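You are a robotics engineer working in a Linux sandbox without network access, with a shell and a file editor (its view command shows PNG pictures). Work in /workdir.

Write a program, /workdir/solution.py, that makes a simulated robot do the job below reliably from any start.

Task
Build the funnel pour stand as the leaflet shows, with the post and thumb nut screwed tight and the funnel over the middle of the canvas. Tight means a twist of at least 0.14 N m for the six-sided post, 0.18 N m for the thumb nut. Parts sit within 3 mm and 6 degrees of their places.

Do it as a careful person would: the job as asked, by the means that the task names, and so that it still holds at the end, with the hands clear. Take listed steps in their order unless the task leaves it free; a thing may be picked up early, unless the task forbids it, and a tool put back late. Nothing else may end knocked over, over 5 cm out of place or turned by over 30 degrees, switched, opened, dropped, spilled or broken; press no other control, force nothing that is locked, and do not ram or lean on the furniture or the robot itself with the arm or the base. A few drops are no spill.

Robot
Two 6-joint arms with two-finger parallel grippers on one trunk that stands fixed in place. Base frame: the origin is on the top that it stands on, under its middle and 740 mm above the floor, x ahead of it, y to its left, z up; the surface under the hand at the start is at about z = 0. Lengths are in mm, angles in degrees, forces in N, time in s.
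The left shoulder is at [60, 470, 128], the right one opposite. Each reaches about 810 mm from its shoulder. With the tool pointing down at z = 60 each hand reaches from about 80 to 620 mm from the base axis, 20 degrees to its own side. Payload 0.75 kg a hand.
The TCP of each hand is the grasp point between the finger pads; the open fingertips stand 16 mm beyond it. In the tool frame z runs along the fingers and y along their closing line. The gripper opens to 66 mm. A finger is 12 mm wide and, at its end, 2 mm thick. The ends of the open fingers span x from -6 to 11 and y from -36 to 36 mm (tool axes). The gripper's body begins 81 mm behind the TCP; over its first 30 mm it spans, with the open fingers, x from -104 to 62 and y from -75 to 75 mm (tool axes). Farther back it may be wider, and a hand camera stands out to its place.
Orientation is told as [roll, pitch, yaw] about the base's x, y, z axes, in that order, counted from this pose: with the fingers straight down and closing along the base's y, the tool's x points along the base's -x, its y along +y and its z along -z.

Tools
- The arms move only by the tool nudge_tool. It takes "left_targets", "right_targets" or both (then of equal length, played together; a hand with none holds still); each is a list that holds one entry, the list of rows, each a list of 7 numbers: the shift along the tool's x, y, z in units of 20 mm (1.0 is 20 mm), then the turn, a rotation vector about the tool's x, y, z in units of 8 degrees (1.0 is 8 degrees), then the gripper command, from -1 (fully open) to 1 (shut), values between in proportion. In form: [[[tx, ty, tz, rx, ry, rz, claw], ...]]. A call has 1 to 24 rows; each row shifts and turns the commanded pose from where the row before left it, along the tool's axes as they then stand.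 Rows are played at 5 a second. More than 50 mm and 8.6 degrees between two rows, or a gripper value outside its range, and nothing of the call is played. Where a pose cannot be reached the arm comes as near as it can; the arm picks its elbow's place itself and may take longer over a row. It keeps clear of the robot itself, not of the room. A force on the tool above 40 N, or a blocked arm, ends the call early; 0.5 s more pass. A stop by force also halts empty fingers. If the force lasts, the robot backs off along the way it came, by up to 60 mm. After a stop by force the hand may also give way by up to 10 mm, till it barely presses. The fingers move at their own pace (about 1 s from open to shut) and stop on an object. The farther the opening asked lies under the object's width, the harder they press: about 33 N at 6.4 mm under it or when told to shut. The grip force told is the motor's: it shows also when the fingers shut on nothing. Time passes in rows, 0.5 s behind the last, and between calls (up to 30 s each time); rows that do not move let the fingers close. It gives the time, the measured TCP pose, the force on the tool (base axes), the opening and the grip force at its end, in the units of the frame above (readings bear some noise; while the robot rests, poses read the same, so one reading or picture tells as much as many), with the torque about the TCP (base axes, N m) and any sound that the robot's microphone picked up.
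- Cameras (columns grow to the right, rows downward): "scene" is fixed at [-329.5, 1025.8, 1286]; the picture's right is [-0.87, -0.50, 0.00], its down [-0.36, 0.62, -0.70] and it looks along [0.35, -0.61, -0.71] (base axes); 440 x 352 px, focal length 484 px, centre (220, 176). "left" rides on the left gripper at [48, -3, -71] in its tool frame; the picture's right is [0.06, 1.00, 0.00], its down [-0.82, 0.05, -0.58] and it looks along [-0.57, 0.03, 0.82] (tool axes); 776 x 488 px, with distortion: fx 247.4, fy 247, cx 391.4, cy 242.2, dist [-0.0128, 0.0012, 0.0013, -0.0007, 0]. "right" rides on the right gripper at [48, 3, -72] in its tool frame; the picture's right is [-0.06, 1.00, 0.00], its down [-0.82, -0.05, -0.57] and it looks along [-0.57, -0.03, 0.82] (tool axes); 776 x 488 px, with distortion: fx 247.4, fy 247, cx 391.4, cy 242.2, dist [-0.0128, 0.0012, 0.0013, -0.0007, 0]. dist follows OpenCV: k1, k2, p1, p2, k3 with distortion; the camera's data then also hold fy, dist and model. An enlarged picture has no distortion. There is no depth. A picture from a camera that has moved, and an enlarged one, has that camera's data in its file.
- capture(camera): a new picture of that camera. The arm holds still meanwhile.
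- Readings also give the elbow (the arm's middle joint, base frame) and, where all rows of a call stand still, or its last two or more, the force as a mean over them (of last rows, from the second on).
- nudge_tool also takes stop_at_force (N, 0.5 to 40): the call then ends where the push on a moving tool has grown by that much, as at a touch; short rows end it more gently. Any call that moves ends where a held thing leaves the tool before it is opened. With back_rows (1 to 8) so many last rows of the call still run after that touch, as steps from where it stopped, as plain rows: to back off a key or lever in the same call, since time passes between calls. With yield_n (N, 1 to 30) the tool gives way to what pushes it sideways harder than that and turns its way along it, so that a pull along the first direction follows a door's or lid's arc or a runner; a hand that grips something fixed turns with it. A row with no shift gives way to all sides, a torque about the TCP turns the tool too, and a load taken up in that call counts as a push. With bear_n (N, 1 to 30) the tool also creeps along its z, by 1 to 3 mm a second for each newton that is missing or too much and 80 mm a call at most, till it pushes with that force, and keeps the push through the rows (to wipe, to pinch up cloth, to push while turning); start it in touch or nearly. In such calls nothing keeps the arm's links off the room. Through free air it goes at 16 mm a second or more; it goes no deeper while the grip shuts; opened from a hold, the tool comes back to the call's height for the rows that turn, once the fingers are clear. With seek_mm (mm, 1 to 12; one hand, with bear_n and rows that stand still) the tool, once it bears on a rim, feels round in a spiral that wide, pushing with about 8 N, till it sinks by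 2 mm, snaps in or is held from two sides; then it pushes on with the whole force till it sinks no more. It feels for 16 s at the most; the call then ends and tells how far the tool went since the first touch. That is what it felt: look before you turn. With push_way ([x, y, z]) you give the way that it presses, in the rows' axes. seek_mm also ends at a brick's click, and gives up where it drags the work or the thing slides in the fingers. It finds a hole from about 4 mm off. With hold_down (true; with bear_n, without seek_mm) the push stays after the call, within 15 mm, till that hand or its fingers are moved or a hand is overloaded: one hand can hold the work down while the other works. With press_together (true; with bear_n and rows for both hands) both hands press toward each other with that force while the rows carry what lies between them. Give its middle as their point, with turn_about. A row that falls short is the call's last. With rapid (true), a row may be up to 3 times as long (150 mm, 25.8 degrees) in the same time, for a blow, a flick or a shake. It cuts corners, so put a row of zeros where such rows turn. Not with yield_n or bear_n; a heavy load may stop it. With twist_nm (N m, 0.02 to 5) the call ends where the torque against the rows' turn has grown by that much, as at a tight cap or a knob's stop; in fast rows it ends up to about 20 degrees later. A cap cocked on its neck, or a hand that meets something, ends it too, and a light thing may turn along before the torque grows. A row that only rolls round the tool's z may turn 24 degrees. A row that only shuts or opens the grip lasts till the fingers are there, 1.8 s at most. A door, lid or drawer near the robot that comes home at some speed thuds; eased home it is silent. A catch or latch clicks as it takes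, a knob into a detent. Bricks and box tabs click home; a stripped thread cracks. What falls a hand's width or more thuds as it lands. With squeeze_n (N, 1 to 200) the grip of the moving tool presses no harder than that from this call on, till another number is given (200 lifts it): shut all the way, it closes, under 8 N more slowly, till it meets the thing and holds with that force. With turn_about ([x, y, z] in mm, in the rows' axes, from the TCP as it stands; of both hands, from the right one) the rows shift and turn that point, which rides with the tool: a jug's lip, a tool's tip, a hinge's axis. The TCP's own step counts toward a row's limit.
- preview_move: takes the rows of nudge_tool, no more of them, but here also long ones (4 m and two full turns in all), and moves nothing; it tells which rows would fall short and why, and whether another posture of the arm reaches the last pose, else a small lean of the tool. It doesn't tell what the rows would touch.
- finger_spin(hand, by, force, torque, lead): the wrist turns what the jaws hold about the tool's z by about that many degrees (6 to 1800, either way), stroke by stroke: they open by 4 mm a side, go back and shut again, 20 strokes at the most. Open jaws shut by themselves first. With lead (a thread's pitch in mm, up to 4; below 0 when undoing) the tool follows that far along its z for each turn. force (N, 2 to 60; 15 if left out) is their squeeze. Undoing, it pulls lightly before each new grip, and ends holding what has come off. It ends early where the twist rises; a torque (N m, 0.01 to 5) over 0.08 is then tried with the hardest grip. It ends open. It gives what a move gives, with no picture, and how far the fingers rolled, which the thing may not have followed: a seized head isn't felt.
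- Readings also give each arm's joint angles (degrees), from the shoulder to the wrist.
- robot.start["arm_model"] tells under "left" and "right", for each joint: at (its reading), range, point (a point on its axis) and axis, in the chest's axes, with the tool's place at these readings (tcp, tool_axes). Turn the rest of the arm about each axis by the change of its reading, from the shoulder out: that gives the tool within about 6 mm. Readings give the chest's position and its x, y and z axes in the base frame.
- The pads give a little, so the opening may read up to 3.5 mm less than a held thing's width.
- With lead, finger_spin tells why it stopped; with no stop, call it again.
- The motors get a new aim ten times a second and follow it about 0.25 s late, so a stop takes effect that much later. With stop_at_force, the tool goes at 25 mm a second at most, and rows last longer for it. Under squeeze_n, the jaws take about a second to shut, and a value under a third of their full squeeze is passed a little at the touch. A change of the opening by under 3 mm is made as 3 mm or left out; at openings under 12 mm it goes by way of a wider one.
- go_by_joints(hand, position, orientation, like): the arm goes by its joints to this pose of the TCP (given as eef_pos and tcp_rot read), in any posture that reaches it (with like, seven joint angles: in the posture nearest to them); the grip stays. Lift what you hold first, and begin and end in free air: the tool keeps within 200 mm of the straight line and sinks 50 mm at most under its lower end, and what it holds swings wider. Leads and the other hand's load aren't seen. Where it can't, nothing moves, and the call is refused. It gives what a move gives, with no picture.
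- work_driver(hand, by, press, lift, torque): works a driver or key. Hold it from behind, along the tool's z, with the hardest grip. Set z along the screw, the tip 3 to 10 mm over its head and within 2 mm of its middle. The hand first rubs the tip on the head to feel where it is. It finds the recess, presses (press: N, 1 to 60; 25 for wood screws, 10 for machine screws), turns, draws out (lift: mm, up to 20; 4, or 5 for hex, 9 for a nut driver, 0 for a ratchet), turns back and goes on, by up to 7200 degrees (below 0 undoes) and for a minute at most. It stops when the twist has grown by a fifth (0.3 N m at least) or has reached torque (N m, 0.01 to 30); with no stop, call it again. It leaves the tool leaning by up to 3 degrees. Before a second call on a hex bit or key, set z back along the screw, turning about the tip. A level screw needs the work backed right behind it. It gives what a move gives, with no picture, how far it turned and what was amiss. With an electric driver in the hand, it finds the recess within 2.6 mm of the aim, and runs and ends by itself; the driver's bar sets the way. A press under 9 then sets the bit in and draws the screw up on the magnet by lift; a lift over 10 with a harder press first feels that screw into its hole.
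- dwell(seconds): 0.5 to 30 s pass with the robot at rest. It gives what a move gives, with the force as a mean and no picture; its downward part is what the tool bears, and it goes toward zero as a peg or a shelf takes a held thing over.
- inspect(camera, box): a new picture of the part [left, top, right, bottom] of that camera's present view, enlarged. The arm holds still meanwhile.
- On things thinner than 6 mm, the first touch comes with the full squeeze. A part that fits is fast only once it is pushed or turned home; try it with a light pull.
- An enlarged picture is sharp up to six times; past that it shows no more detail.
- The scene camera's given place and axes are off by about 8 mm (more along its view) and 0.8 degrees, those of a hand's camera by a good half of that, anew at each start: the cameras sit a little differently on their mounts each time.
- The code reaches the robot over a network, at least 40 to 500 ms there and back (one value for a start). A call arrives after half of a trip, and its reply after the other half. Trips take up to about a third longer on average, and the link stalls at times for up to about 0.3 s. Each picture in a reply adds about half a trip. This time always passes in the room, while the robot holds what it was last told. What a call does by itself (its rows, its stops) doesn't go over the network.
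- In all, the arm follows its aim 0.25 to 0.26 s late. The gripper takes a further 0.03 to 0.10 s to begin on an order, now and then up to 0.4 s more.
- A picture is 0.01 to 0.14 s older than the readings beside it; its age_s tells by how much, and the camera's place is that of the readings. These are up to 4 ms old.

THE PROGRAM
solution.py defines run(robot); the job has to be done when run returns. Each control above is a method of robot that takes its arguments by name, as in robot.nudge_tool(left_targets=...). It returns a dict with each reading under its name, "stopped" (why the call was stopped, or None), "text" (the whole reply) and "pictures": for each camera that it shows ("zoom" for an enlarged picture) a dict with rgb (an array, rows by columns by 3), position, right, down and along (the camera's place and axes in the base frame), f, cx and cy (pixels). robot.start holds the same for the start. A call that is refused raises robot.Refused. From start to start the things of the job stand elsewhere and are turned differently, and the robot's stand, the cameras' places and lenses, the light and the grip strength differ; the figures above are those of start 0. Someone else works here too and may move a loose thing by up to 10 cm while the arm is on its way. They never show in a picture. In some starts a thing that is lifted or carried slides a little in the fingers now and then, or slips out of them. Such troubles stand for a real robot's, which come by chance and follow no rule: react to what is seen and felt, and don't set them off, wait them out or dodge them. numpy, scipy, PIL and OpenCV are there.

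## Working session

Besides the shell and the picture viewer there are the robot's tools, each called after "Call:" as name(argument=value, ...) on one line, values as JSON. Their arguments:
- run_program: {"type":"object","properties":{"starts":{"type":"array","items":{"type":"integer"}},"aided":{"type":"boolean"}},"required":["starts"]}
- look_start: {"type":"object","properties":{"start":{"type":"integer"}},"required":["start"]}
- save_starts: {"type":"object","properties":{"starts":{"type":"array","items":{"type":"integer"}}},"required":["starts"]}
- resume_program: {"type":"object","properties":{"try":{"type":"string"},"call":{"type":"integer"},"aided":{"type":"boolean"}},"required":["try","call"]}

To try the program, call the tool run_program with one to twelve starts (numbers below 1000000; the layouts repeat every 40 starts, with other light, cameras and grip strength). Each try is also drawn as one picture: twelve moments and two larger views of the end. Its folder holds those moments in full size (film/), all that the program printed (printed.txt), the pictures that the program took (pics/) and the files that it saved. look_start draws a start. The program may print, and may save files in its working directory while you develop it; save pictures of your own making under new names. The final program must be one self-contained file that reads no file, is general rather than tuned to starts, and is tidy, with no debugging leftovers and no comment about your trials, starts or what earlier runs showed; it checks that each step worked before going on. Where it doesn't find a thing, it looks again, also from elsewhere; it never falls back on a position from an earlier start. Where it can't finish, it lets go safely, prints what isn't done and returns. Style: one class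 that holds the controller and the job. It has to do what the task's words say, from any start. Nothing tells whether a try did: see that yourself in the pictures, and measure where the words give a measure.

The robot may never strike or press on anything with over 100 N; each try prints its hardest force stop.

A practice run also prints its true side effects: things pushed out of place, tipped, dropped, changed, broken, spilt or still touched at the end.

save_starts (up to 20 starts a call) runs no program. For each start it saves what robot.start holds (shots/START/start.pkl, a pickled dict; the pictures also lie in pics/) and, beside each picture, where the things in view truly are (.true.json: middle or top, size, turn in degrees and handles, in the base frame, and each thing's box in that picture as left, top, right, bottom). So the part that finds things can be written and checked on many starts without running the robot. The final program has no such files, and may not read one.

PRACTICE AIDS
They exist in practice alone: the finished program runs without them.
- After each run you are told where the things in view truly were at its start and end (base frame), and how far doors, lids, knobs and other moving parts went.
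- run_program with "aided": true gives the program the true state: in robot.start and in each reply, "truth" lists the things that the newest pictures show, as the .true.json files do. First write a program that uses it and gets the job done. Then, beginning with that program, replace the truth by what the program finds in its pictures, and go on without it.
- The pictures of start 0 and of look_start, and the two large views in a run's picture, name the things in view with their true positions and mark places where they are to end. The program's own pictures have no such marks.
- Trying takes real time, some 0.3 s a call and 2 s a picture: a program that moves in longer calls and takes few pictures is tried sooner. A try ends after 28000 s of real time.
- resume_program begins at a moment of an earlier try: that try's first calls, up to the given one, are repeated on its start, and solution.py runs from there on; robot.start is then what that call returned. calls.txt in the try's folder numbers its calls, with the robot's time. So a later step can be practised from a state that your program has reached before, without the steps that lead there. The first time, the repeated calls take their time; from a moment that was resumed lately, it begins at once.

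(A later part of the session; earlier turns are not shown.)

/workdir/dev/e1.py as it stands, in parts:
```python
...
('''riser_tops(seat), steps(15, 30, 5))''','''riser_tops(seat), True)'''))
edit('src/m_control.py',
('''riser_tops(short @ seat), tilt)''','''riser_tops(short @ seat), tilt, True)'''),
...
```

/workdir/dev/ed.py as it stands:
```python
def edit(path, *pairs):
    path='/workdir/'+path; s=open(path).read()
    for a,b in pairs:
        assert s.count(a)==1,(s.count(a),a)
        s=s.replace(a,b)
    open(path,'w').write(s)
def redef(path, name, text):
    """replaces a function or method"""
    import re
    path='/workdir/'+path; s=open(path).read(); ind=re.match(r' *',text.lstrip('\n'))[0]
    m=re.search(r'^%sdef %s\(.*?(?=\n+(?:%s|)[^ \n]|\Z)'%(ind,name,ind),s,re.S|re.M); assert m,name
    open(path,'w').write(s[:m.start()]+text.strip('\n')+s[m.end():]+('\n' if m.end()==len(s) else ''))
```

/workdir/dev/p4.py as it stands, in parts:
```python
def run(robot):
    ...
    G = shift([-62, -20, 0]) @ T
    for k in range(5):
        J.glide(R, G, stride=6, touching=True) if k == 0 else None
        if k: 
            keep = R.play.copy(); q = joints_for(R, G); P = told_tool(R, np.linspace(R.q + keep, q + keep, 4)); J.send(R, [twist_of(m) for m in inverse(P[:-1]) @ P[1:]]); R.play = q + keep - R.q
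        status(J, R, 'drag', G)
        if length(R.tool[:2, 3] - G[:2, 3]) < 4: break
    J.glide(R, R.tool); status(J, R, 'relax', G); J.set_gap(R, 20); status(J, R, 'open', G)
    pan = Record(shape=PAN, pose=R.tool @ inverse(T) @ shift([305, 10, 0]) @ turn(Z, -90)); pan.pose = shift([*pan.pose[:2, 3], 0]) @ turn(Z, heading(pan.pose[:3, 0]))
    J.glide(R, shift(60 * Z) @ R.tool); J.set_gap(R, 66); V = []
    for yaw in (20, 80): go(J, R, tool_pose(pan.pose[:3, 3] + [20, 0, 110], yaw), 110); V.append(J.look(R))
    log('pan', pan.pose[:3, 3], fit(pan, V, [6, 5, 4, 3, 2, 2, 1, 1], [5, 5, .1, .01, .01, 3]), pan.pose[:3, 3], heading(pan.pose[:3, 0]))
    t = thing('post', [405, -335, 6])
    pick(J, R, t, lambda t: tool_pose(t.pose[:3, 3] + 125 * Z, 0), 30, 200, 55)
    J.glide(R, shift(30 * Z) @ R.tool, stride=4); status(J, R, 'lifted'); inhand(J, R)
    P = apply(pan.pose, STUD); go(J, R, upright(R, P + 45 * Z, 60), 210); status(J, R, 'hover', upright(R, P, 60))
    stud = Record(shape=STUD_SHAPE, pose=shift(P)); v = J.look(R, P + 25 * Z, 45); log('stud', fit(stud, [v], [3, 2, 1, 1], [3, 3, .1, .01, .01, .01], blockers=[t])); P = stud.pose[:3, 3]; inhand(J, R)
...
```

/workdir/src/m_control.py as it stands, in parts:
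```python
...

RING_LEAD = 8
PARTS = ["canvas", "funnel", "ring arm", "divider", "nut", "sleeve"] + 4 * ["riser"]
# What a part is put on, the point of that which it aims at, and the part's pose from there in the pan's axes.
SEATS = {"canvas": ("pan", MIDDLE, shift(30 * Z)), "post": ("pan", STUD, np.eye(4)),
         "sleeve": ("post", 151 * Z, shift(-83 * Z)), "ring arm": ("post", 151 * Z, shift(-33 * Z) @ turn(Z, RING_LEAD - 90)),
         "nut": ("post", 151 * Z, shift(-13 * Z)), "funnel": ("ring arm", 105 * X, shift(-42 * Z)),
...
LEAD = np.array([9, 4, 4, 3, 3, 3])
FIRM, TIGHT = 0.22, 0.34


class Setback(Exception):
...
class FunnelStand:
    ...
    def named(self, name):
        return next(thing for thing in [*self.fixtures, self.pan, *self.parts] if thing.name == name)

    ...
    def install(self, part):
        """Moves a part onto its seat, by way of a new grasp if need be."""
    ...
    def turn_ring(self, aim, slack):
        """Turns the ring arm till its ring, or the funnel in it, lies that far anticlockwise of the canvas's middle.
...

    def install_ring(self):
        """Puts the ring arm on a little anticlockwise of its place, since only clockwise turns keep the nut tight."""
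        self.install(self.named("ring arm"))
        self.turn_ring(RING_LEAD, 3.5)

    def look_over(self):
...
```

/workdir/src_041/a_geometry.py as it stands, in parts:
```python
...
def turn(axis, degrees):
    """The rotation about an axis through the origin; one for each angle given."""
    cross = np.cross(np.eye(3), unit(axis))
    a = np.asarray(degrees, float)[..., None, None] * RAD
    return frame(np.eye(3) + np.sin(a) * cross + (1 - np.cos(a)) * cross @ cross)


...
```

```bash
cd /workdir; cat src/d_vision.py src/e_find.py
```

```text
# ---------------------------------------------------------------- pictures

def viewpoint(arm, q, gap, lens=None):
    view = Record(arm=arm, q=q, gap=gap, **vars(lens or arm.lens))
    place_view(view)
    return view


def make_view(picture, arm, reading):
    """A hand camera's picture, with the joint angles and the opening it was taken at."""
    told = camera_pose(picture) @ inverse(arm.told_mount)
    told[:3, 3] = reading[arm.hand + "_eef_pos"]
    view = viewpoint(arm, told_joints(arm, told), reading[arm.hand + "_finger_gap"], camera_lens(picture))
    view.rgb = cv2.GaussianBlur(picture["rgb"], (0, 0), 0.7)
    return view


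def place_view(view):
    view.tool = true_tool(view.arm, view.q)
    view.pose = view.tool @ view.arm.mount
    view.eye = view.pose[:3, 3]


def project(view, points):
    points = apply(inverse(view.pose), points)
    x, y = np.moveaxis(np.clip(points[..., :2] / np.maximum(points[..., 2:], 1e-3), -3, 3), -1, 0)
    k1, k2, p1, p2, k3 = view.dist
    r2 = x * x + y * y
    gain = 1 + r2 * (k1 + r2 * (k2 + r2 * k3))
    return np.stack([x * gain + 2 * p1 * x * y + p2 * (r2 + 2 * x * x),
                     y * gain + 2 * p2 * x * y + p1 * (r2 + 2 * y * y)], -1) * view.focus + view.centre


def pixel_slopes(view, points):
    """How each point's pixel moves as the point moves: N x 2 x 3."""
    return np.stack([project(view, points + 0.01 * axis) - project(view, points) for axis in (X, Y, Z)], -1) / 0.01


def sample(view, pixels):
    """The picture's colours at these pixels."""
    places = np.resize(pixels.astype(np.float32), (pixels.size // 2048 + 1, 1024, 2))
    found = cv2.remap(view.rgb, places, None, cv2.INTER_LINEAR, borderMode=cv2.BORDER_REPLICATE)
    return found.reshape(-1, 3)[:pixels.size // 2].reshape(*pixels.shape[:-1], 3).astype(np.float32)


def finger_things(tool, gap):
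    return [Record(name="finger", shape=shape, pose=tool @ shift(side * gap / 2 * Y)) for side, shape in FINGERS]


def in_sight(view, points, blockers=()):
    """Which points are in the picture and hidden neither by the fingers nor by the blockers."""
    pixels = project(view, points)
    seen = (pixels > 3).all(-1) & (pixels < view.size - 4).all(-1)
    for thing in [*finger_things(view.tool, view.gap), *blockers]:
        into = inverse(thing.pose)
        seen[seen] = ~hides(thing.shape, apply(into, view.eye), apply(into, points[seen]))
    return seen


def log_colour(rgb):
    """Red and blue against green, and brightness, all as logarithms."""
    red, green, blue = np.moveaxis(np.log(rgb + 8), -1, 0)
    return np.stack([red - green, blue - green, np.maximum(np.maximum(red, green), blue)], -1)


def likeness(view, rgb, colour):
    """How well colours from this view fit a colour class, from 0 to 1."""
    return colour(*np.moveaxis(log_colour(rgb) - view.arm.tint, -1, 0))


def find_tint(views):
    """A camera's colour cast, taken from the wood of the table."""
    spots = grid(steps(80, 500, 10), steps(-450, 450, 10), [0]).reshape(-1, 3)
    seen = np.vstack([log_colour(sample(view, project(view, spots[in_sight(view, spots)]))) for view in views])
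    seen = seen[(seen[:, 0] < 0.3) & (seen[:, 1] > -0.5)]
    warmth = seen[:, 0] - seen[:, 1]
    return np.median(seen[abs(warmth - np.percentile(warmth, 80)) < 0.05], axis=0) - WOOD


def outline(view, thing, blockers=(), spacing=3):
    """The thing's edges in a view: their pixels, their outward normals, and how these move with the thing."""
    shape, eye = thing.shape, apply(inverse(thing.pose), view.eye)
    points, across, limb = visible_edges(shape, eye, spacing * length(eye - shape.middle) / view.focus[0])
    points, across = apply(thing.pose, points), across @ thing.pose[:3, :3].T
    seen = in_sight(view, points, [b for b in blockers if b is not thing])
    points, across, limb = points[seen], across[seen], limb[seen]
    slopes = pixel_slopes(view, points)
    normals = unit(dot(slopes, np.cross(across, points - view.eye)[:, None]))[:, ::-1] * [1, -1]
    normals *= np.sign(dot(normals, dot(slopes, across[:, None])))[:, None]
    pull = np.einsum("ni,nij->nj", normals, slopes)
    return Record(pixels=project(view, points), normals=normals, limb=limb, points=points,
                  wrench=np.c_[pull, np.cross(points, pull)])


def profiles(view, line, offsets):
    """The picture's colours so many pixels outward of each outline point."""
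    across = line.pixels[:, None] + offsets[:, None] * line.normals[:, None]
    along = line.normals[:, None, ::-1] * [1, -1]
    return sum(sample(view, across + k * along) for k in (-1, 0, 1)) / 3


def contrast(profile):
    """How fast the colour changes along profiles; a clear edge has 1 or more."""
    return length(profile[:, :-2] - profile[:, 2:]) / (8 + 0.05 * profile[:, 1:-1].mean(-1))


def edge_offsets(view, line, reach, colour=None):
    """How far outward of each outline point the picture's edge lies, and how clear that edge is.

    With a colour, the edge is where that colour ends; without, it is the nearest strong change.
    """
    if not len(line.pixels):
        return np.zeros(0), np.zeros(0)
    pitch = max(0.5, reach / 10)
    offsets = steps(-reach - 2 * pitch, reach + 2 * pitch, pitch)
    profile = profiles(view, line, offsets)
    if colour:
        profile = likeness(view, profile, colour)
        strength = np.maximum(profile[:, :-2] - profile[:, 2:], 0) * line.limb[:, None] / 0.25
    else:
        strength = contrast(profile)
    before, here, after = strength[:, :-2], strength[:, 1:-1], strength[:, 2:]
    peaks = np.sqrt(here) * (here >= before) * (here > after) * np.exp(-0.6 * (offsets[2:-2] / reach) ** 2)
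    best = np.arange(len(peaks)), peaks.argmax(1)
    bow = np.minimum(before[best] - 2 * here[best] + after[best], -1e-9)
    found = offsets[2:-2][best[1]] + np.clip(0.5 * (before[best] - after[best]) / bow, -1, 1) * pitch
    return found, np.clip(here[best], 0, 1) ** 2 * (peaks[best] > 0)


def robust_step(rows, values, weights, scale, drift, spread):
    """One least-squares step that discounts outliers, and its covariance.

    The unknowns have drifted so far from what was expected of them, within that spread.
    """
    step = np.zeros(rows.shape[1])
    for slack in (4, 2, 1, 1):
        trust = weights / scale ** 2 / (1 + ((values - rows @ step) / (2 * slack * scale)) ** 2) ** 2
        covariance = np.linalg.inv(rows.T @ (rows * trust[:, None]) + np.diag(spread ** -2.0))
        step = covariance @ (rows.T @ (trust * values) - drift / spread ** 2)
    return step, covariance


def error_twists(view):
    """Columns: how each of its arm's 18 errors moves the view's camera."""
    arm = view.arm
    links = link_poses(arm, view.q + arm.offsets)
    joints = [twists(arm.base @ link)[:, axis] for link, axis in zip(links, (5, 4, 4, 5, 4, 5))]
    return np.c_[np.transpose(joints), twists(shift(arm.shoulder)), twists(view.pose)]


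def calibrate(arms, marks, views, reaches):
    """Fits the arms' errors, and the places of things that lie flat, to those things' outlines."""
    spread = np.r_[np.tile(ERROR_SPREAD, len(arms)), np.tile([50, 50, 10], len(marks))]
    first = 18 * len(arms)
    for reach in reaches:
        rows, values, weights = [], [], []
        for view in views:
            slot, slopes = 18 * [arm.hand for arm in arms].index(view.arm.hand), error_twists(view)
            for k, mark in enumerate(marks):
                line = outline(view, mark, spacing=6)
                offsets, clear = edge_offsets(view, line, reach, mark.colour if reach > 2 else None)
                row = np.zeros((len(offsets), len(spread)))
                row[:, slot:slot + 18] = -line.wrench @ slopes
                row[:, first + 3 * k:first + 3 * k + 3] = line.wrench @ twists(mark.pose)[:, [0, 1, 5]]
                rows.append(row), values.append(offsets), weights.append(0.1 * clear)
        drift = np.concatenate([arm.errors for arm in arms] + [np.zeros(3 * len(marks))])
        step, _ = robust_step(np.vstack(rows), np.concatenate(values), np.concatenate(weights), reach / 5, drift, spread)
        for arm, change in zip(arms, step[:first].reshape(-1, 18)):
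            set_errors(arm, arm.errors + change)
        for mark, (x, y, yaw) in zip(marks, step[first:].reshape(-1, 3)):
            mark.pose = mark.pose @ shift((x, y, 0)) @ turn(Z, yaw)
        for view in views:
            place_view(view)


# ---------------------------------------------------------------- finding things

FLAT = (30, 30, 0.01, 0.01, 0.01, 8)


def votes_for(colour, points, views, blockers=()):
    """How well each point shows a colour, on average over the views that see it; 0.3 where none does."""
    flat = points.reshape(-1, 3)
    total, count = np.full(len(flat), 0.15), np.full(len(flat), 0.5)
    for view in views:
        seen = in_sight(view, flat, blockers)
        total[seen] += likeness(view, sample(view, project(view, flat[seen])), colour)
        count += seen
    return (total / count).reshape(points.shape[:-1])


def likely_spots(name, views, blockers, area, level, count):
    """The places in an area (x and y ranges) at that level where the thing's colour stands out at its size."""
    kind = KINDS[name]
    cell, radius = np.clip(kind.shape.radius / 6, 4, 15), kind.shape.radius
    tops = [apply(pose, kind.shape.corners)[:, 2].max() for pose in kind.rests[0]]
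    spots = grid(*(steps(low - radius, high + radius, cell) for low, high in area), np.linspace(9, 0.8 * max(tops), 4))
    plan = votes_for(kind.colour, spots + level * Z, views, blockers).max(-1) ** 2
    score = ndimage.gaussian_filter(plan, 0.4 * radius / cell) - 0.7 * ndimage.gaussian_filter(plan, 1.2 * radius / cell)
    spots = spots[:, :, 0] * [1, 1, 0] + level * Z
    inside = (abs(spots[..., :2] - np.mean(area, 1)) <= np.ptp(area, 1) / 2 + cell / 2).all(-1)
    score = np.where(inside, score, 0)
    peaks = (score == ndimage.maximum_filter(score, 1 + 2 * int(0.6 * radius / cell))) & (score > 0.02)
    return spots[peaks][np.argsort(-score[peaks])[:count]]


def likely_poses(name, views, blockers, spot):
    """For each way that the thing can rest, its best pose near the spot, with a score; the best first."""
    kind = KINDS[name]
    cell, radius = max(2.5, kind.shape.radius / 18), kind.shape.radius
    outer = hull(kind.shape.corners)
    halo = skin_points(outer, 2 * cell)
    halo += 2.5 * cell * unit(halo - outer.middle)
    skin, halo = (p[np.random.default_rng(0).permutation(len(p))[:150]] for p in (kind.skin, halo))
    probes, signs = np.vstack([skin, halo]), np.r_[np.full(len(skin), 1 / len(skin)), np.full(len(halo), -0.6 / len(halo))]
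    cells = [np.round((poses[:, None, :3, :3] @ probes[..., None])[..., 0] / cell + poses[:, None, :3, 3] / cell).astype(int)
             for poses in kind.rests]
    wide, slack = max(abs(c[..., :2]).max() for c in cells), int(0.45 * radius / cell) + 2
    side = np.arange(-wide - slack, wide + slack + 1)
    volume = votes_for(kind.colour, spot + cell * grid(side, side, np.arange(max(c[..., 2].max() for c in cells) + 1)),
                       views, blockers)
    moves = grid(*[np.arange(-slack, slack + 1)] * 2, [0]).reshape(-1, 3)
    strides, found = np.array(volume.strides) // volume.itemsize, []
    for poses, places in zip(kind.rests, cells):
        index = np.maximum(places + [wide + slack, wide + slack, 0], 0) @ strides
        scores = np.array([volume.ravel()[index + move @ strides] @ signs for move in moves])
        move, pose = np.unravel_index(scores.argmax(), scores.shape)
        found.append((scores.max(), shift(spot + cell * moves[move]) @ poses[pose]))
    return sorted(found, key=lambda pair: -pair[0])


def slope_view(view, blockers):
    """The view with the slopes of its brightness for colours, and with none where the blockers are."""
    light = cv2.GaussianBlur(log_colour(view.rgb.astype(np.float32))[..., 2], (0, 0), 0.8)
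    slopes = np.dstack([*np.gradient(light)[::-1], 0 * light])
    for thing in [*finger_things(view.tool, view.gap), *blockers]:
        if thing.name != "pan":
            patch = cv2.convexHull(project(view, apply(thing.pose, thing.shape.corners)).round().astype(np.int32))
            cv2.polylines(cv2.fillConvexPoly(slopes, patch, 0), [patch], True, 0, 5)
    slopes[[0, -1]] = slopes[:, [0, -1]] = 0
    return Record(**{**vars(view), "rgb": slopes})


def traced_poses(name, views, blockers, spots):
    """The few resting poses at the spots in which the thing's outline runs along most edges, for a pale thing on pale ground."""
    kind, centre, found = KINDS[name], spots.mean(0), []
    views = [slope_view(view, blockers) for view in views if view.focus[0] < 1.1 * view.arm.lens.focus[0]][:4]
    for tilt in kind.tilts:
        for yaw in np.arange(0, 360 if tilt % 180 else kind.period, 220 / kind.shape.radius):
            pose = resting(kind.shape, turn(Z, yaw) @ turn(Y, tilt) @ turn(Z, 30))
            scores = np.zeros(len(spots))
            for view in views:
                points, across, _ = visible_edges(kind.shape, apply(inverse(pose), view.eye - centre), kind.shape.radius / 6)
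                points, across = apply(pose, points), across @ pose[:3, :3].T
                normals = unit(project(view, centre + points + across) - project(view, centre + points))
                slopes = sample(view, project(view, spots[:, None] + points))[..., :2]
                scores += np.minimum(abs(dot(slopes, normals)) / 0.03, 1).mean(1)
            found.append((scores.max(), shift(spots[scores.argmax()]) @ pose))
    return [pose for _, pose in sorted(found, key=lambda pair: -pair[0])[:4]]


def traced_canvas(pose, view):
    """The pose, shifted and turned in its plane, in which all four sides of the canvas's top run along edges."""
    spots, found = grid(steps(-125, 125, 1), steps(-100, 100, 1), [16])[:, :, 0], []
    for turned in pose @ turn(Z, steps(-40, 40, 1)):
        plan, scores = sample(view, project(view, apply(turned, spots))), 1
        for axis, (half, span) in enumerate([(75, 100), (50, 150)]):
            edges = length(ndimage.uniform_filter1d(np.gradient(plan, axis=axis), 20, 1 - axis))
            edges = ndimage.uniform_filter1d(np.minimum(edges, 15), span, 1 - axis)
            scores = scores * np.roll(edges, half, axis) * np.roll(edges, -half, axis)
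        scores, middles = scores[75:-75, 50:-50], spots[75:-75, 50:-50].reshape(-1, 3)
        found.append((scores.max(), turned @ shift(middles[scores.argmax()] * [1, 1, 0])))
    return max(found, key=lambda pair: pair[0])[1]


def best_turn(thing, pose, views, blockers):
    """The pose, turned about its z to where the views show most of the thing's colour."""
    poses, core = pose @ turn(Z, steps(0, 355, 5)), thing.skin[::1 + len(thing.skin) // 60]
    return poses[votes_for(thing.colour, np.array([apply(p, core) for p in poses]), views, blockers).mean(1).argmax()]


def edge_match(thing, view, blockers, reach, colour=None):
    """The thing's outline in a view, how far off the edges lie (mm), how clear they are, and a pixel's size."""
    line = outline(view, thing, blockers)
    pixel = length(view.eye - middle_of(thing)) / view.focus[0]
    offsets, clear = edge_offsets(view, line, max(reach / pixel, 1.5), colour)
    line.wrench *= pixel
    return line, offsets * pixel, clear, pixel


def fit(thing, views, blockers, spread, reach=4, pivot=None):
    """Moves the thing onto its outline in the views: first by colour, then by any edge.

    The spread tells how unsure its place and turn are, about its middle or in the pivot's frame; the reach how far to search.
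    """
    drift, spread = np.zeros(6), np.asarray(spread, float)
    coarse = [(size, thing.colour) for size in (25, 15, 10, 7, 5, 4, 3, 2) if size <= reach]
    for size, colour in coarse + [(size, None) for size in (2, 1.3, 0.8, 0.6) if size < reach + 1.5]:
        centre, rows, values, weights = shift(middle_of(thing)) if pivot is None else pivot, [], [], []
        for view in views:
            line, offsets, clear, pixel = edge_match(thing, view, blockers, size, colour)
            noise = max(size / 4, 0.4 * pixel)
            rows.append(line.wrench @ twists(centre) / noise), values.append(offsets / noise), weights.append(0.15 * clear)
        step, _ = robust_step(np.vstack(rows), np.concatenate(values), np.concatenate(weights), 1, drift, spread)
        thing.pose = centre @ motion(step) @ inverse(centre) @ thing.pose
        drift += step


def seek(thing, views, blockers, spread, pivot=None):
    """Tries thousands of small moves within the spread, and fits the thing from the one that the views bear out best."""
    centre, spread = shift(middle_of(thing)) if pivot is None else pivot, np.asarray(spread, float)
    offsets, rows, marks = steps(-12, 12, 0.25), [], []
    for view in views:
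        pixel = length(view.eye - middle_of(thing)) / view.focus[0]
        line = outline(view, thing, blockers, 2 / pixel)
        profile = profiles(view, line, offsets / pixel)
        strength = contrast(profile)
        peaks = np.minimum(strength, 1) * (strength == ndimage.maximum_filter1d(strength, 5))
        mark = np.minimum(6 * ndimage.gaussian_filter1d(peaks, 2.4), 1)
        colour = likeness(view, profile[:, 1:-1], thing.colour) * line.limb[:, None]
        mark[:, 5:-5] += 0.5 * (colour[:, :-10] - colour[:, 10:])
        rows.append(line.wrench @ twists(centre) * pixel / 0.25), marks.append(mark)
    rows, marks = np.vstack(rows), np.vstack(marks)
    dice, moves = np.random.default_rng(0), np.zeros((1, 6))
    for share in (1, 0.4, 0.15):
        moves = np.vstack([moves, np.resize(moves, (3000, 6)) + share * spread * dice.normal(size=(3000, 6))])
        index = np.clip((moves @ rows.T + marks.shape[1] / 2).astype(int), 0, marks.shape[1] - 1)
        scores = marks[np.arange(len(marks)), index].sum(1) / (len(marks) + 10) - 0.005 * length(moves / spread) ** 2
        moves = moves[np.argsort(-scores)[:30]]
    thing.pose = centre @ motion(moves[0]) @ inverse(centre) @ thing.pose
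    fit(thing, views, blockers, spread, 0, pivot)


def support(thing, views, blockers):
    """What share of the thing's edges the views show, and how well its colour fills just its silhouette."""
    edges, fills = [np.zeros(10)], [np.zeros(10)]
    for view in views:
        line, offsets, clear, pixel = edge_match(thing, view, blockers, 1)
        edges.append(np.sqrt(clear) * np.exp(-(offsets / max(0.6, 0.8 * pixel)) ** 2))
        if thing.colour:
            across = max(1.2 / pixel, 1.5) * line.normals[line.limb]
            inner, outer = (likeness(view, sample(view, line.pixels[line.limb] + way * across), thing.colour) for way in (-1, 1))
            fills.append(inner - outer)
    return np.concatenate(edges).mean(), np.concatenate(fills).mean()


def best_views(views, point, blockers, count=6):
    views = [view for view in views if in_sight(view, point + 12 * STAR, blockers).sum() > 1]
    return sorted(views, key=lambda view: length(view.eye - point) / view.focus[0])[:count]


def merit(thing):
    return 2 * thing.score[0] + thing.score[1]


def refit(thing, views, blockers, spread, reach=0):
    """A copy of the thing, with its support, fitted from its pose and from where its colour leads within the reach."""
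    copies = [make_thing(thing.name, thing.pose) for _ in range(1 + (reach > 0))]
    for copy in copies[1:]:
        fit(copy, views, blockers, FLAT, reach)
    for copy in copies:
        seek(copy, views, blockers, spread)
        copy.score = support(copy, views, blockers)
    return max(copies, key=merit)


def find(name, views, blockers, scene, spots, poses=()):
    """The best match for a thing near the spots or at the poses, either way round; None if there is none."""
    radius = KINDS[name].shape.radius

    def match(pose, close):
        thing = make_thing(name, pose)
        near = best_views(views, middle_of(thing), blockers)
        if near:
            if close:
                seek(thing, near, blockers, (2, 2, 2, 70 / radius, 70 / radius, 8 if name == "post" else 150 / radius))
            fit(thing, near, blockers, (8, 8, 4, 8, 8, 15), 0 if close else max(5, radius / 10))
            thing.score = support(thing, near, blockers)
        return near and thing

    def best(things):
        return max(filter(None, things), key=lambda thing: merit(thing) - max(sunk(scene, thing) - 1.5, 0) / 6, default=None)

    guesses = sorted((guess for spot in spots for guess in likely_poses(name, views, blockers, spot)), key=lambda g: -g[0])
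    guesses = [pose for score, pose in guesses[:8] if score > max(0.15, 0.7 * guesses[0][0])]
    nudges = [(0 * X, 0), (X, 20), (-X, -20), (Y, 0), (-Y, 30)] if name == "post" else [(0 * X, 0)]
    found = best([match(shift(4 * way) @ pose @ turn(Z, spin), True) for pose in poses for way, spin in nudges]
                 + [match(pose, False) for pose in [*poses, *guesses]])
    return best([found, match(found.pose @ found.flip, True)]) if found and name not in ("canvas", "sleeve") else found


def find_flat(name, views, blockers, area):
    """The rough pose of a large thing that lies flat in the area; the area's middle if nothing stands out."""
    spots = likely_spots(name, views, blockers, area, 0, 2)
    guesses = [guess for spot in spots for guess in likely_poses(name, views, blockers, spot)]
    return max(guesses, key=lambda guess: guess[0])[1] if guesses else shift([*np.mean(area, 1), 0])


def tidied(thing):
    """The thing's pose with a slight tilt taken out and, if it is round, with its x axis toward its tilt."""
    axis = thing.pose[:3, 2]
    pose = thing.pose
    if thing.name in ("riser", "sleeve", "nut", "funnel"):
        pose = shift(pose[:3, 3]) @ turn(Z, heading(axis)) @ turn(Y, angle(axis, Z))
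    if angle(axis, Z) < 3:
        pose = shift(middle_of(thing)) @ swing(axis, Z) @ shift(-middle_of(thing)) @ pose
    return pose


def gone(thing, views, blockers):
    """Whether the views show that the thing isn't where it was."""
    core = apply(thing.pose, thing.skin[::1 + len(thing.skin) // 60])
    return thing.name != "post" and votes_for(thing.colour, core, views, blockers).mean() < 0.09


def find_cloths(views):
    """Points that fill the cloths on the table, as far as the views let them be told from empty space."""
    spots = grid(steps(100, 620, 12), steps(-720, 720, 12), steps(6, 102, 12))
    filled = np.logical_and.accumulate(votes_for(COLOURS["cloth"], spots, views) > 0.65, axis=2)
    patches, count = ndimage.label(ndimage.binary_opening(filled[..., 0], np.ones((2, 2))))
    wide = np.isin(patches, np.flatnonzero(np.bincount(patches.ravel()) > 50)) & (patches > 0)
    return spots[filled & wide[..., None]]
```

```bash
cd /workdir; sed -n '1,/^def plan_shove/p' src/f_plan.py; sed -n '/^def plan_push/,/^def plan_ring_turn/p' src/f_plan.py; cat dev/build.py
```

```text
# ---------------------------------------------------------------- room to move

BODY = np.array([[(-20, 20), (-75, 75), (-107, -81)], [(-32, 32), (-75, 75), (-109, -104)],
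                 [(-35, 20), (-22, 22), (-140, -95)], [(-110, -35), (-22, 22), (-148, -103)],
                 [(40, 66), (-20, 20), (-104, -71)], [(-35, 35), (-35, 35), (-235, -140)]], float)
BODY_POINTS = np.vstack([grid(*(np.linspace(*ends, 4) for ends in box)).reshape(-1, 3) for box in BODY])
FINGER_PLANES = np.unique(ConvexHull(FINGER.corners).equations.round(5), axis=0)
ROBOT = np.vstack([skin_points(rod(radius, 0, height), 12) + (x, y, 0) for x, y, radius, height in
                   ((0, 0, 58, 110), (-25, 0, 40, 260), (60, 470, 75, 190), (60, -470, 75, 190))])
BACK = shift(-45 * Z)
PINCH = 12
SIDES = turn(Z, steps(0, 270, 90)) @ shift([(75, 0, 0), (50, 0, 0)] * 2)


def make_scene(things, points):
    """What the hand has to keep clear of: the things that lie flat as a ground, all else as points."""
    flats = [thing for thing in things if thing.name in ("board", "pan")]
    points = np.vstack([points] + [apply(thing.pose, thing.skin[thing.skin[:, 2] > FLOOR + 1] if thing.name == "pan"
                                         else thing.skin) for thing in things if thing.name != "board"])
    return Record(flats=flats, points=points, tree=cKDTree(points))


def ground(scene, points):
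    """The height of the table, the board or the pan's floor under each point."""
    height = np.zeros(len(points))
    for flat in scene.flats:
        over = (abs(apply(inverse(flat.pose), points)) < flat.shape.corners.max(0) + 2)[:, :2].all(1)
        height = np.maximum(height, over * min(flat.shape.corners[:, 2].max(), FLOOR))
    return height


def sunk(scene, thing):
    """How far the thing would reach into the ground."""
    corners = apply(thing.pose, thing.shape.corners)
    foot = corners[corners[:, 2].argmin()]
    return ground(scene, np.array([foot, middle_of(thing)])).min() - foot[2]


def hand_distance(points, tool, gap):
    """How near the hand comes to the points, up to 25 mm."""
    points = apply(inverse(tool), points)
    points = points[(abs(points - (-22, 0, -110)) < (113, 100, 152)).all(1)]
    body = points[points[:, 2] < -46]
    body = (abs(body[:, None] - BODY.mean(2)) - np.ptp(BODY, axis=2) / 2).max(2).min(initial=25)
    points[:, 1] = abs(points[:, 1]) - gap / 2
    return min(body, (points @ FINGER_PLANES[:, :3].T + FINGER_PLANES[:, 3]).max(1).min(initial=25))


def clearance(scene, tool, gap):
    """How near the hand comes to the things around it, and to the ground."""
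    finger = FINGER.corners + gap / 2 * Y
    corners = apply(tool, np.vstack([finger, finger * [1, -1, 1], BODY_POINTS]))
    corners = corners[corners[:, 2] < 40]
    return hand_distance(scene.points, tool, gap), (corners[:, 2] - ground(scene, corners)).min(initial=25)


def crowding(scene, gap, *tools, wanted=9):
    """The cost of too little room around the hand in any of these poses; infinite if it would touch."""
    cost = 0
    for tool in tools:
        beside, below = clearance(scene, tool, gap)
        if min(beside, below) < 1.2:
            return np.inf
        cost = max(cost, (3 * max(1 - beside / wanted, 0)) ** 2 + max(3 - below, 0) ** 2)
    return cost


def strain(arm, *tools):
    """The cost of coming near the arm's limits in any of these poses; infinite out of reach."""
    joints = joints_for(arm, np.array(np.broadcast_arrays(*tools)))
    spare = np.where(np.ptp(joints, axis=0).max(-1) < 90, leeway(arm, joints).min(0), -1)
    return np.where(spare > 2, (np.maximum(18 - spare, 0) / 6) ** 2, np.inf)


def lean_of(tools):
    return angle(tools[..., :3, 2], -Z)


def cheapest(costs, extra):
    """The index at which the costs plus an extra cost, dearer to reckon, are least, and that sum."""
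    best, least = None, np.inf
    for index in zip(*np.unravel_index(np.argsort(costs, axis=None), costs.shape)):
        if costs[index] >= least:
            break
        total = costs[index] + extra(*index)
        if total < least:
            best, least = index, total
    return best, least


def within_reach(arm, tool, spare=6):
    """The pose, leant outward and then drawn toward the shoulder as far as the stretched arm needs."""
    for step in range(48):
        if joints_for(arm, tool)[2] - arm.crank + min(arm.offsets[2], 0) > 15 + spare:
            break
        inward = unit((arm.shoulder - tool[:3, 3]) * [1, 1, 0])
        tool = (turn_about(tool[:3, 3], np.cross(Z, inward), 2) if step < 8 else shift(8 * inward)) @ tool
    return tool


def widest_gap(scene, tool, gap):
    """How far beyond that gap the fingers can open, and draw back, without coming near anything."""
    def room(gap):
        return min(5, *clearance(scene, tool, gap), *clearance(scene, tool @ BACK, gap))

    least = room(gap) - 0.3
    while gap < OPEN and room(gap + 3) > least:
        gap = min(gap + 3, OPEN)
    return gap


def route(arm, scene, goal):
    """Joint angles that lead to the goal by the lowest way that leaves room, else by the roomiest; None if all touch."""
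    load = apply(arm.grip, arm.held.skin[::3]) if arm.held else np.zeros((0, 3))

    def room(tool):
        points = apply(tool, load)
        return min(*clearance(scene, tool, arm.gap), scene.tree.query(points, distance_upper_bound=25)[0].min(initial=25),
                   (points[:, 2] - ground(scene, points)).min(initial=25))

    def climb(tool, height):
        rises = np.linspace(0, height - tool[2, 3], 2 + int(abs(height - tool[2, 3]) / 60))[1:]
        return [within_reach(arm, shift(rise * Z) @ tool) for rise in rises if rise > 0]

    best, most, ends = None, -np.inf, (room(arm.tool), room(goal))
    for height in (0, 80, 110, 140, 170, 200, 230, 260, 300, 350):
        stages = [*climb(arm.tool, height), *climb(goal, height)[::-1], goal]
        corners = np.clip([arm.q, *joints_for(arm, np.array(stages))], *(arm.limits + (3, -3)).T)
        tools = true_tool(arm, np.vstack([np.linspace(a, b, 2 + int((abs(b - a) * (5, 4, 3, 2, 2, 1)).max() / 10))
                                          for a, b in zip(corners, corners[1:])]))
        gone = [length(tools[:, :3, 3] - end[:3, 3]) + angle(tools[:, :3, 0], end[:3, 0]) / 2 for end in (arm.tool, goal)]
        wanted = np.minimum(18, np.minimum(ends[0] + gone[0] / 7, ends[1] + gone[1] / 7) - 2)
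        rooms = np.array([room(tool) for tool in tools])
        spare = (rooms - wanted).min() - height / 500
        if spare > most and (rooms > np.minimum(wanted - 2, 3)).all():
            best, most = list(corners[1:]), spare
        if most > -height / 500:
            break
    return best


# ---------------------------------------------------------------- choosing poses

def sight(arm, point, yaw, lean, distance):
    """The tool pose from which the hand's camera has the point in the clear part of its picture."""
    tool = tool_pose((0, 0, 0), yaw, lean, yaw)
    return shift(point - apply(tool, arm.mount[:3, 3] + distance * unit((-0.2, 0, 1)))) @ tool


def plan_sight(arm, scene, blockers, marks, distance, eyes):
    """A pose near the present one that shows the marks well, and from another side than these eyes did."""
    point = marks.mean(0)
    tools = np.array([sight(arm, point, yaw, lean, distance * more)
                      for yaw in steps(0, 330, 30) for lean in (-10, 10, 25, 40) for more in (1, 1.25)])
    joints, rays = joints_for(arm, tools), (tools @ arm.mount)[:, :3, 3] - point
    costs = strain(arm, tools) + abs(joints - arm.q).max(1) / 100 + length(rays) / 100 + (angle(rays, Z) / 40) ** 2
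    for eye in eyes:
        costs += (np.maximum(45 - angle(rays, eye - point), 0) / 10) ** 2

    def extra(k):
        hidden = ~in_sight(viewpoint(arm, joints[k], OPEN), marks, blockers)
        return hidden.sum() + crowding(scene, OPEN, tools[k], wanted=25)

    best, _ = cheapest(costs, extra)
    return tools[best] if best else within_reach(arm, sight(arm, point, 0, 0, 400))


def plan_transfer(arm, scene, thing, seat, mouth):
    """The best grasp for moving a part onto a seat, and the tool's pose there; None if the arm can't."""
    grip = GRIPS[thing.name]
    picks, own = thing.pose @ grip.grasps, apply(thing.pose, thing.skin)
    costs = grip.costs + strain(arm, picks, picks @ BACK, shift(50 * Z) @ picks) + (lean_of(picks) / 40) ** 2
    usable = (costs < np.inf) & (lean_of(picks) < 80) & (abs(picks[:, 2, 1]) < 0.75)
    grasps, picks = grip.grasps[usable], picks[usable]
    places = seat @ turn(Z, np.arange(0, 360, grip.period or 15)) @ grasps[:, None]
    costs = (costs[usable, None] + strain(arm, places, shift((mouth + 18) * Z) @ places, places @ shift(-25 * Z))
             + (lean_of(places) / 35) ** 2 + (np.maximum(lean_of(places) - 55, 0) / 6) ** 2 * (mouth > 0))
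    roll = joints_for(arm, places)[..., 5]
    costs += ((roll + 120) / 100) ** 2 if thing.name in THREADS and mouth else (roll / 200) ** 2

    @cache
    def taking(k):
        if hand_distance(own, picks[k], grip.wide) < 2:
            return np.inf
        return crowding(scene, grip.wide, picks[k], picks[k] @ shift(-20 * Z)) + crowding(scene, OPEN, picks[k] @ BACK) / 2

    @cache
    def placing(*numbers):
        tool = np.reshape(numbers, (4, 4))
        return crowding(scene, grip.wide, tool, tool @ shift(-25 * Z), shift(mouth / 2 * Z) @ tool, shift(mouth * Z) @ tool,
                        wanted=6)

    best, cost = cheapest(costs, lambda k, n: taking(k) + (taking(k) < np.inf and placing(*places[k, n].round(3).flat)))
    return best and Record(arm=arm, pose=thing.pose, grasp=grasps[best[0]], place=places[best], seat=seat, cost=cost)


def best_plan(plans):
    return min(filter(None, plans), key=lambda plan: plan.cost, default=None)


def free_spots(scene, near, radius, count):
    """Level places with room for a thing of that radius and for the hand, best near the given point."""
    spots = grid(steps(140, 470, 15), steps(-450, 450, 15), [0]).reshape(-1, 3)
    levels = np.array([ground(scene, spots + (radius + 5) * way) for way in turn(Z, steps(0, 315, 45))[:, :3, 0]])
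    spots[:, 2] = levels[0]
    room = cKDTree(scene.points[:, :2]).query(spots[:, :2])[0] - radius
    costs = length(spots - near) / 100 + (np.maximum(70 - room, 0) / 20) ** 2
    costs[(np.ptp(levels, axis=0) > 0) | (levels[0] >= FLOOR) | (room < 12)] = np.inf
    chosen = []
    while len(chosen) < count and costs.min() < np.inf:
        chosen.append(spots[costs.argmin()])
        costs[length(spots - chosen[-1]) < 70] = np.inf
    return chosen


def rests_at(thing, spot, arm):
    """Poses in which a part can be left at the spot: standing, or lying with its top toward the arm."""
    return [shift(spot) @ resting(thing.shape, turn(Z, heading(arm.shoulder - spot) + yaw) @ turn(Y, tilt))
            for tilt in GRIPS[thing.name].rests for yaw in ((0, -70, 70) if tilt else (0,))]


def plan_move(arms, scene, thing, seat):
    """The best first move toward the seat: straight onto it, or to a rest where the part can be grasped anew."""
    def transfer(arms, pose, goal, mouth):
        twins = [pose] + [pose @ turn_about(thing.shape.middle, X, 180)] * (thing.name == "sleeve")
        return best_plan(plan_transfer(arm, scene, make_thing(thing.name, twin), goal, mouth) for arm in arms for twin in twins)

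    best = transfer(arms, thing.pose, seat, GRIPS[thing.name].mouth)
    if best and best.cost < 12:
        return best
    for spot in free_spots(scene, middle_of(thing), thing.shape.radius, 5):
        arm = min(arms, key=lambda arm: length(arm.shoulder - spot))
        for rest in rests_at(thing, spot, arm):
            first = transfer([arm], thing.pose, rest, 0)
            then = first and transfer(arms, rest, seat, GRIPS[thing.name].mouth)
            if then:
                first.cost += then.cost + 3
                best = best_plan([best, first])
        if best and best.cost < 18:
            break
    return best


def plan_put_aside(arm, scene):
    """A resting pose near by for the part that the arm holds, and the tool's pose there; None if there is none."""
    part, wide = arm.held, GRIPS[arm.held.name].wide
    for spot in free_spots(scene, middle_of(part), part.shape.radius, 8):
        rests = np.array([rest for yaw in steps(0, 330, 30) for rest in turn_about(spot, Z, yaw) @ rests_at(part, spot, arm)])
        rests = (rests[:, None] @ turn(Z, steps(0, 330, 30))).reshape(-1, 4, 4)
        places = rests @ inverse(arm.grip)
        best, _ = cheapest(strain(arm, places, places @ BACK) + (lean_of(places) / 20) ** 2,
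                           lambda k: crowding(scene, wide, shift(3 * Z) @ places[k], places[k] @ BACK))
        if best:
            return rests[best], places[best]
    return None


def tool_at_seat(tool, grip, seat, period):
    """The pose, turned least from the tool's, at which a part held with that grip sits on the seat."""
    tool = swing((tool @ grip)[:3, 2], seat[:3, 2]) @ tool
    if period:
        tool = turn(seat[:3, 2], -wrap(heading((inverse(seat) @ tool @ grip)[:3, 0]), period)) @ tool
    return shift(seat[:3, 3] - (tool @ grip)[:3, 3]) @ tool


def canvas_stances(pose, grasp, props, tilt, laying=False):
    """Two poses at a resting canvas: with the open lower finger at its edge, and holding it tilted on its farthest prop.

    The hand is too wide to lie level so near the table, so it comes at a tilt. Let go at a steep one, the canvas would slide.
    """
    way = unit(grasp[:3, 2] * [1, 1, 0])
    edge, prop = grasp[:3, 3] * [1, 1, 0] - PINCH * way, way * dot(apply(inverse(pose), props), way).max()
    return (pose @ turn_about(edge, np.cross(Z, way), tilt) @ shift((OPEN / 2 - 8) * Z) @ grasp,
            pose @ turn_about(prop, np.cross(Z, way), min(tilt, 20) if laying else tilt) @ grasp)


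def riser_tops(seat):
    return apply(seat @ shift(-MIDDLE), (PINS[:, None] + 11.5 * turn(Z, steps(0, 330, 30))[:, :3, 0]).reshape(-1, 3))


def props_under(scene, canvas):
    """The points on which the canvas rests."""
    corners = apply(canvas.pose, canvas.shape.corners)
    under = (abs(apply(inverse(canvas.pose), scene.points)) < (75, 50, 5)).all(1)
    return np.vstack([scene.points[under], corners[corners[:, 2] < ground(scene, corners) + 4]])


def plan_canvas(arm, scene, pose, props, seat):
    """The best pinch for moving the canvas from its props onto the risers, and the tilts; None if the arm can't."""
    choices = grid(steps(0, 270, 90), steps(-30, 30, 10), steps(-40, 40, 10), (-90, 90)).reshape(-1, 4)
    side, skew, aside, roll = choices[(choices[:, 0] % 180 > 0) | (abs(choices[:, 2]) < 30)].T
    grasps = (turn(Z, side) @ shift(np.c_[np.where(side % 180, -50, -75), aside, np.full(len(side), 8)])
              @ turn(Z, skew) @ shift(PINCH * X) @ turn(Y, 90) @ turn(Z, roll))

    def stance(poses, grasp, props, laying):
        options = [(pose, tilt) for pose in poses for tilt in steps(15, 30 if laying else 35, 5)]
        under, holding = np.swapaxes([canvas_stances(pose, grasp, props, tilt, laying) for pose, tilt in options], 0, 1)
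        under = shift(-4 * Z) @ under
        costs = strain(arm, under, under @ BACK, holding, shift(40 * Z) @ holding) + [(tilt / 20) ** 2 for _, tilt in options]
        best, cost = cheapest(costs, lambda k: crowding(scene, OPEN, under[k], under[k] @ BACK) + crowding(scene, 16, holding[k]))
        return best and options[best[0]], cost

    @cache
    def ends(k):
        pick, cost = stance([pose], grasps[k], props, False)
        place, more = stance([seat, seat @ turn(Z, 180)], grasps[k], riser_tops(seat), True) if pick else (None, 0)
        return Record(arm=arm, grasp=grasps[k], pick=pick, place=place, cost=costs[k] + cost + more)

    costs = (skew / 15) ** 2 + (aside / 20) ** 2
    best, _ = cheapest(costs, lambda k: ends(k).cost - costs[k])
    return best and ends(best[0])


def plan_shove(arms, scene, tools, move, gap, costs=0):
def plan_push(arms, scene, side, start, beyond):
    """Two open fingertips that push from so far outside of where a side of the canvas belongs to so far beyond it."""
    spin, lean = grid((180, 0), steps(0, 45, 15)).reshape(-1, 2).T
    tools = shift(7 * Z) @ turn(Y, lean) @ turn(Z, spin) @ DOWN @ shift(-16 * Z)
    edges = np.linspace(*FINGER.ends.swapaxes(0, 1), 120).reshape(-1, 3)
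    fronts = np.array([points[points[:, 2] < 16, 0].min() for points in (apply(tool, edges) for tool in tools)])
    tools = side @ shift(np.outer(start - fronts, X)) @ tools
    return plan_shove(arms, scene, tools, shift(-(start + beyond) * side[:3, 0]), 56, spin == 0)


def plan_ring_turn(arms, scene, pose, height, move):
import glob,sys,types
def files(): return sorted(glob.glob('/workdir/src/[a-z]_*.py'))
def source(): return ''.join(open(f).read() for f in files())
def load():
    m=types.ModuleType('sol'); sys.modules['sol']=m; text=source()
    import linecache; name='/workdir/dev/_sol.py'; linecache.cache[name]=(len(text),None,text.splitlines(True),name)
    exec(compile(text,name,'exec'),m.__dict__)
    return m
if __name__=='__main__': open('/workdir/solution.py','w').write(source())
```

```bash
cd /workdir/dev; python3 - <<'E'
from ed import *
M='src/m_control.py'
redef(M,'install_ring','''    def install_ring(self):
        """Puts the ring arm on and aligns it, allowing for how far the nut will drag it along."""
        self.install(self.named("ring arm"))
        self.turn_ring(NUT_DRAG, 0.8)
''')
edit(M,('RING_LEAD = 8\n',''),('turn(Z, RING_LEAD - 90)','turn(Z, -90)'),('FIRM, TIGHT = 0.22, 0.34\n','FIRM, TIGHT = 0.22, 0.34\nNUT_DRAG = 1.2\n'))
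E
python3 mk.py; awk 'length>130 {print FILENAME": "FNR": "length}' ../src/*.py; awk 'length>120' ../src/*.py | wc -l
```

```text
../src/m_control.py: 277: 132
../src/m_control.py: 365: 131
45
```

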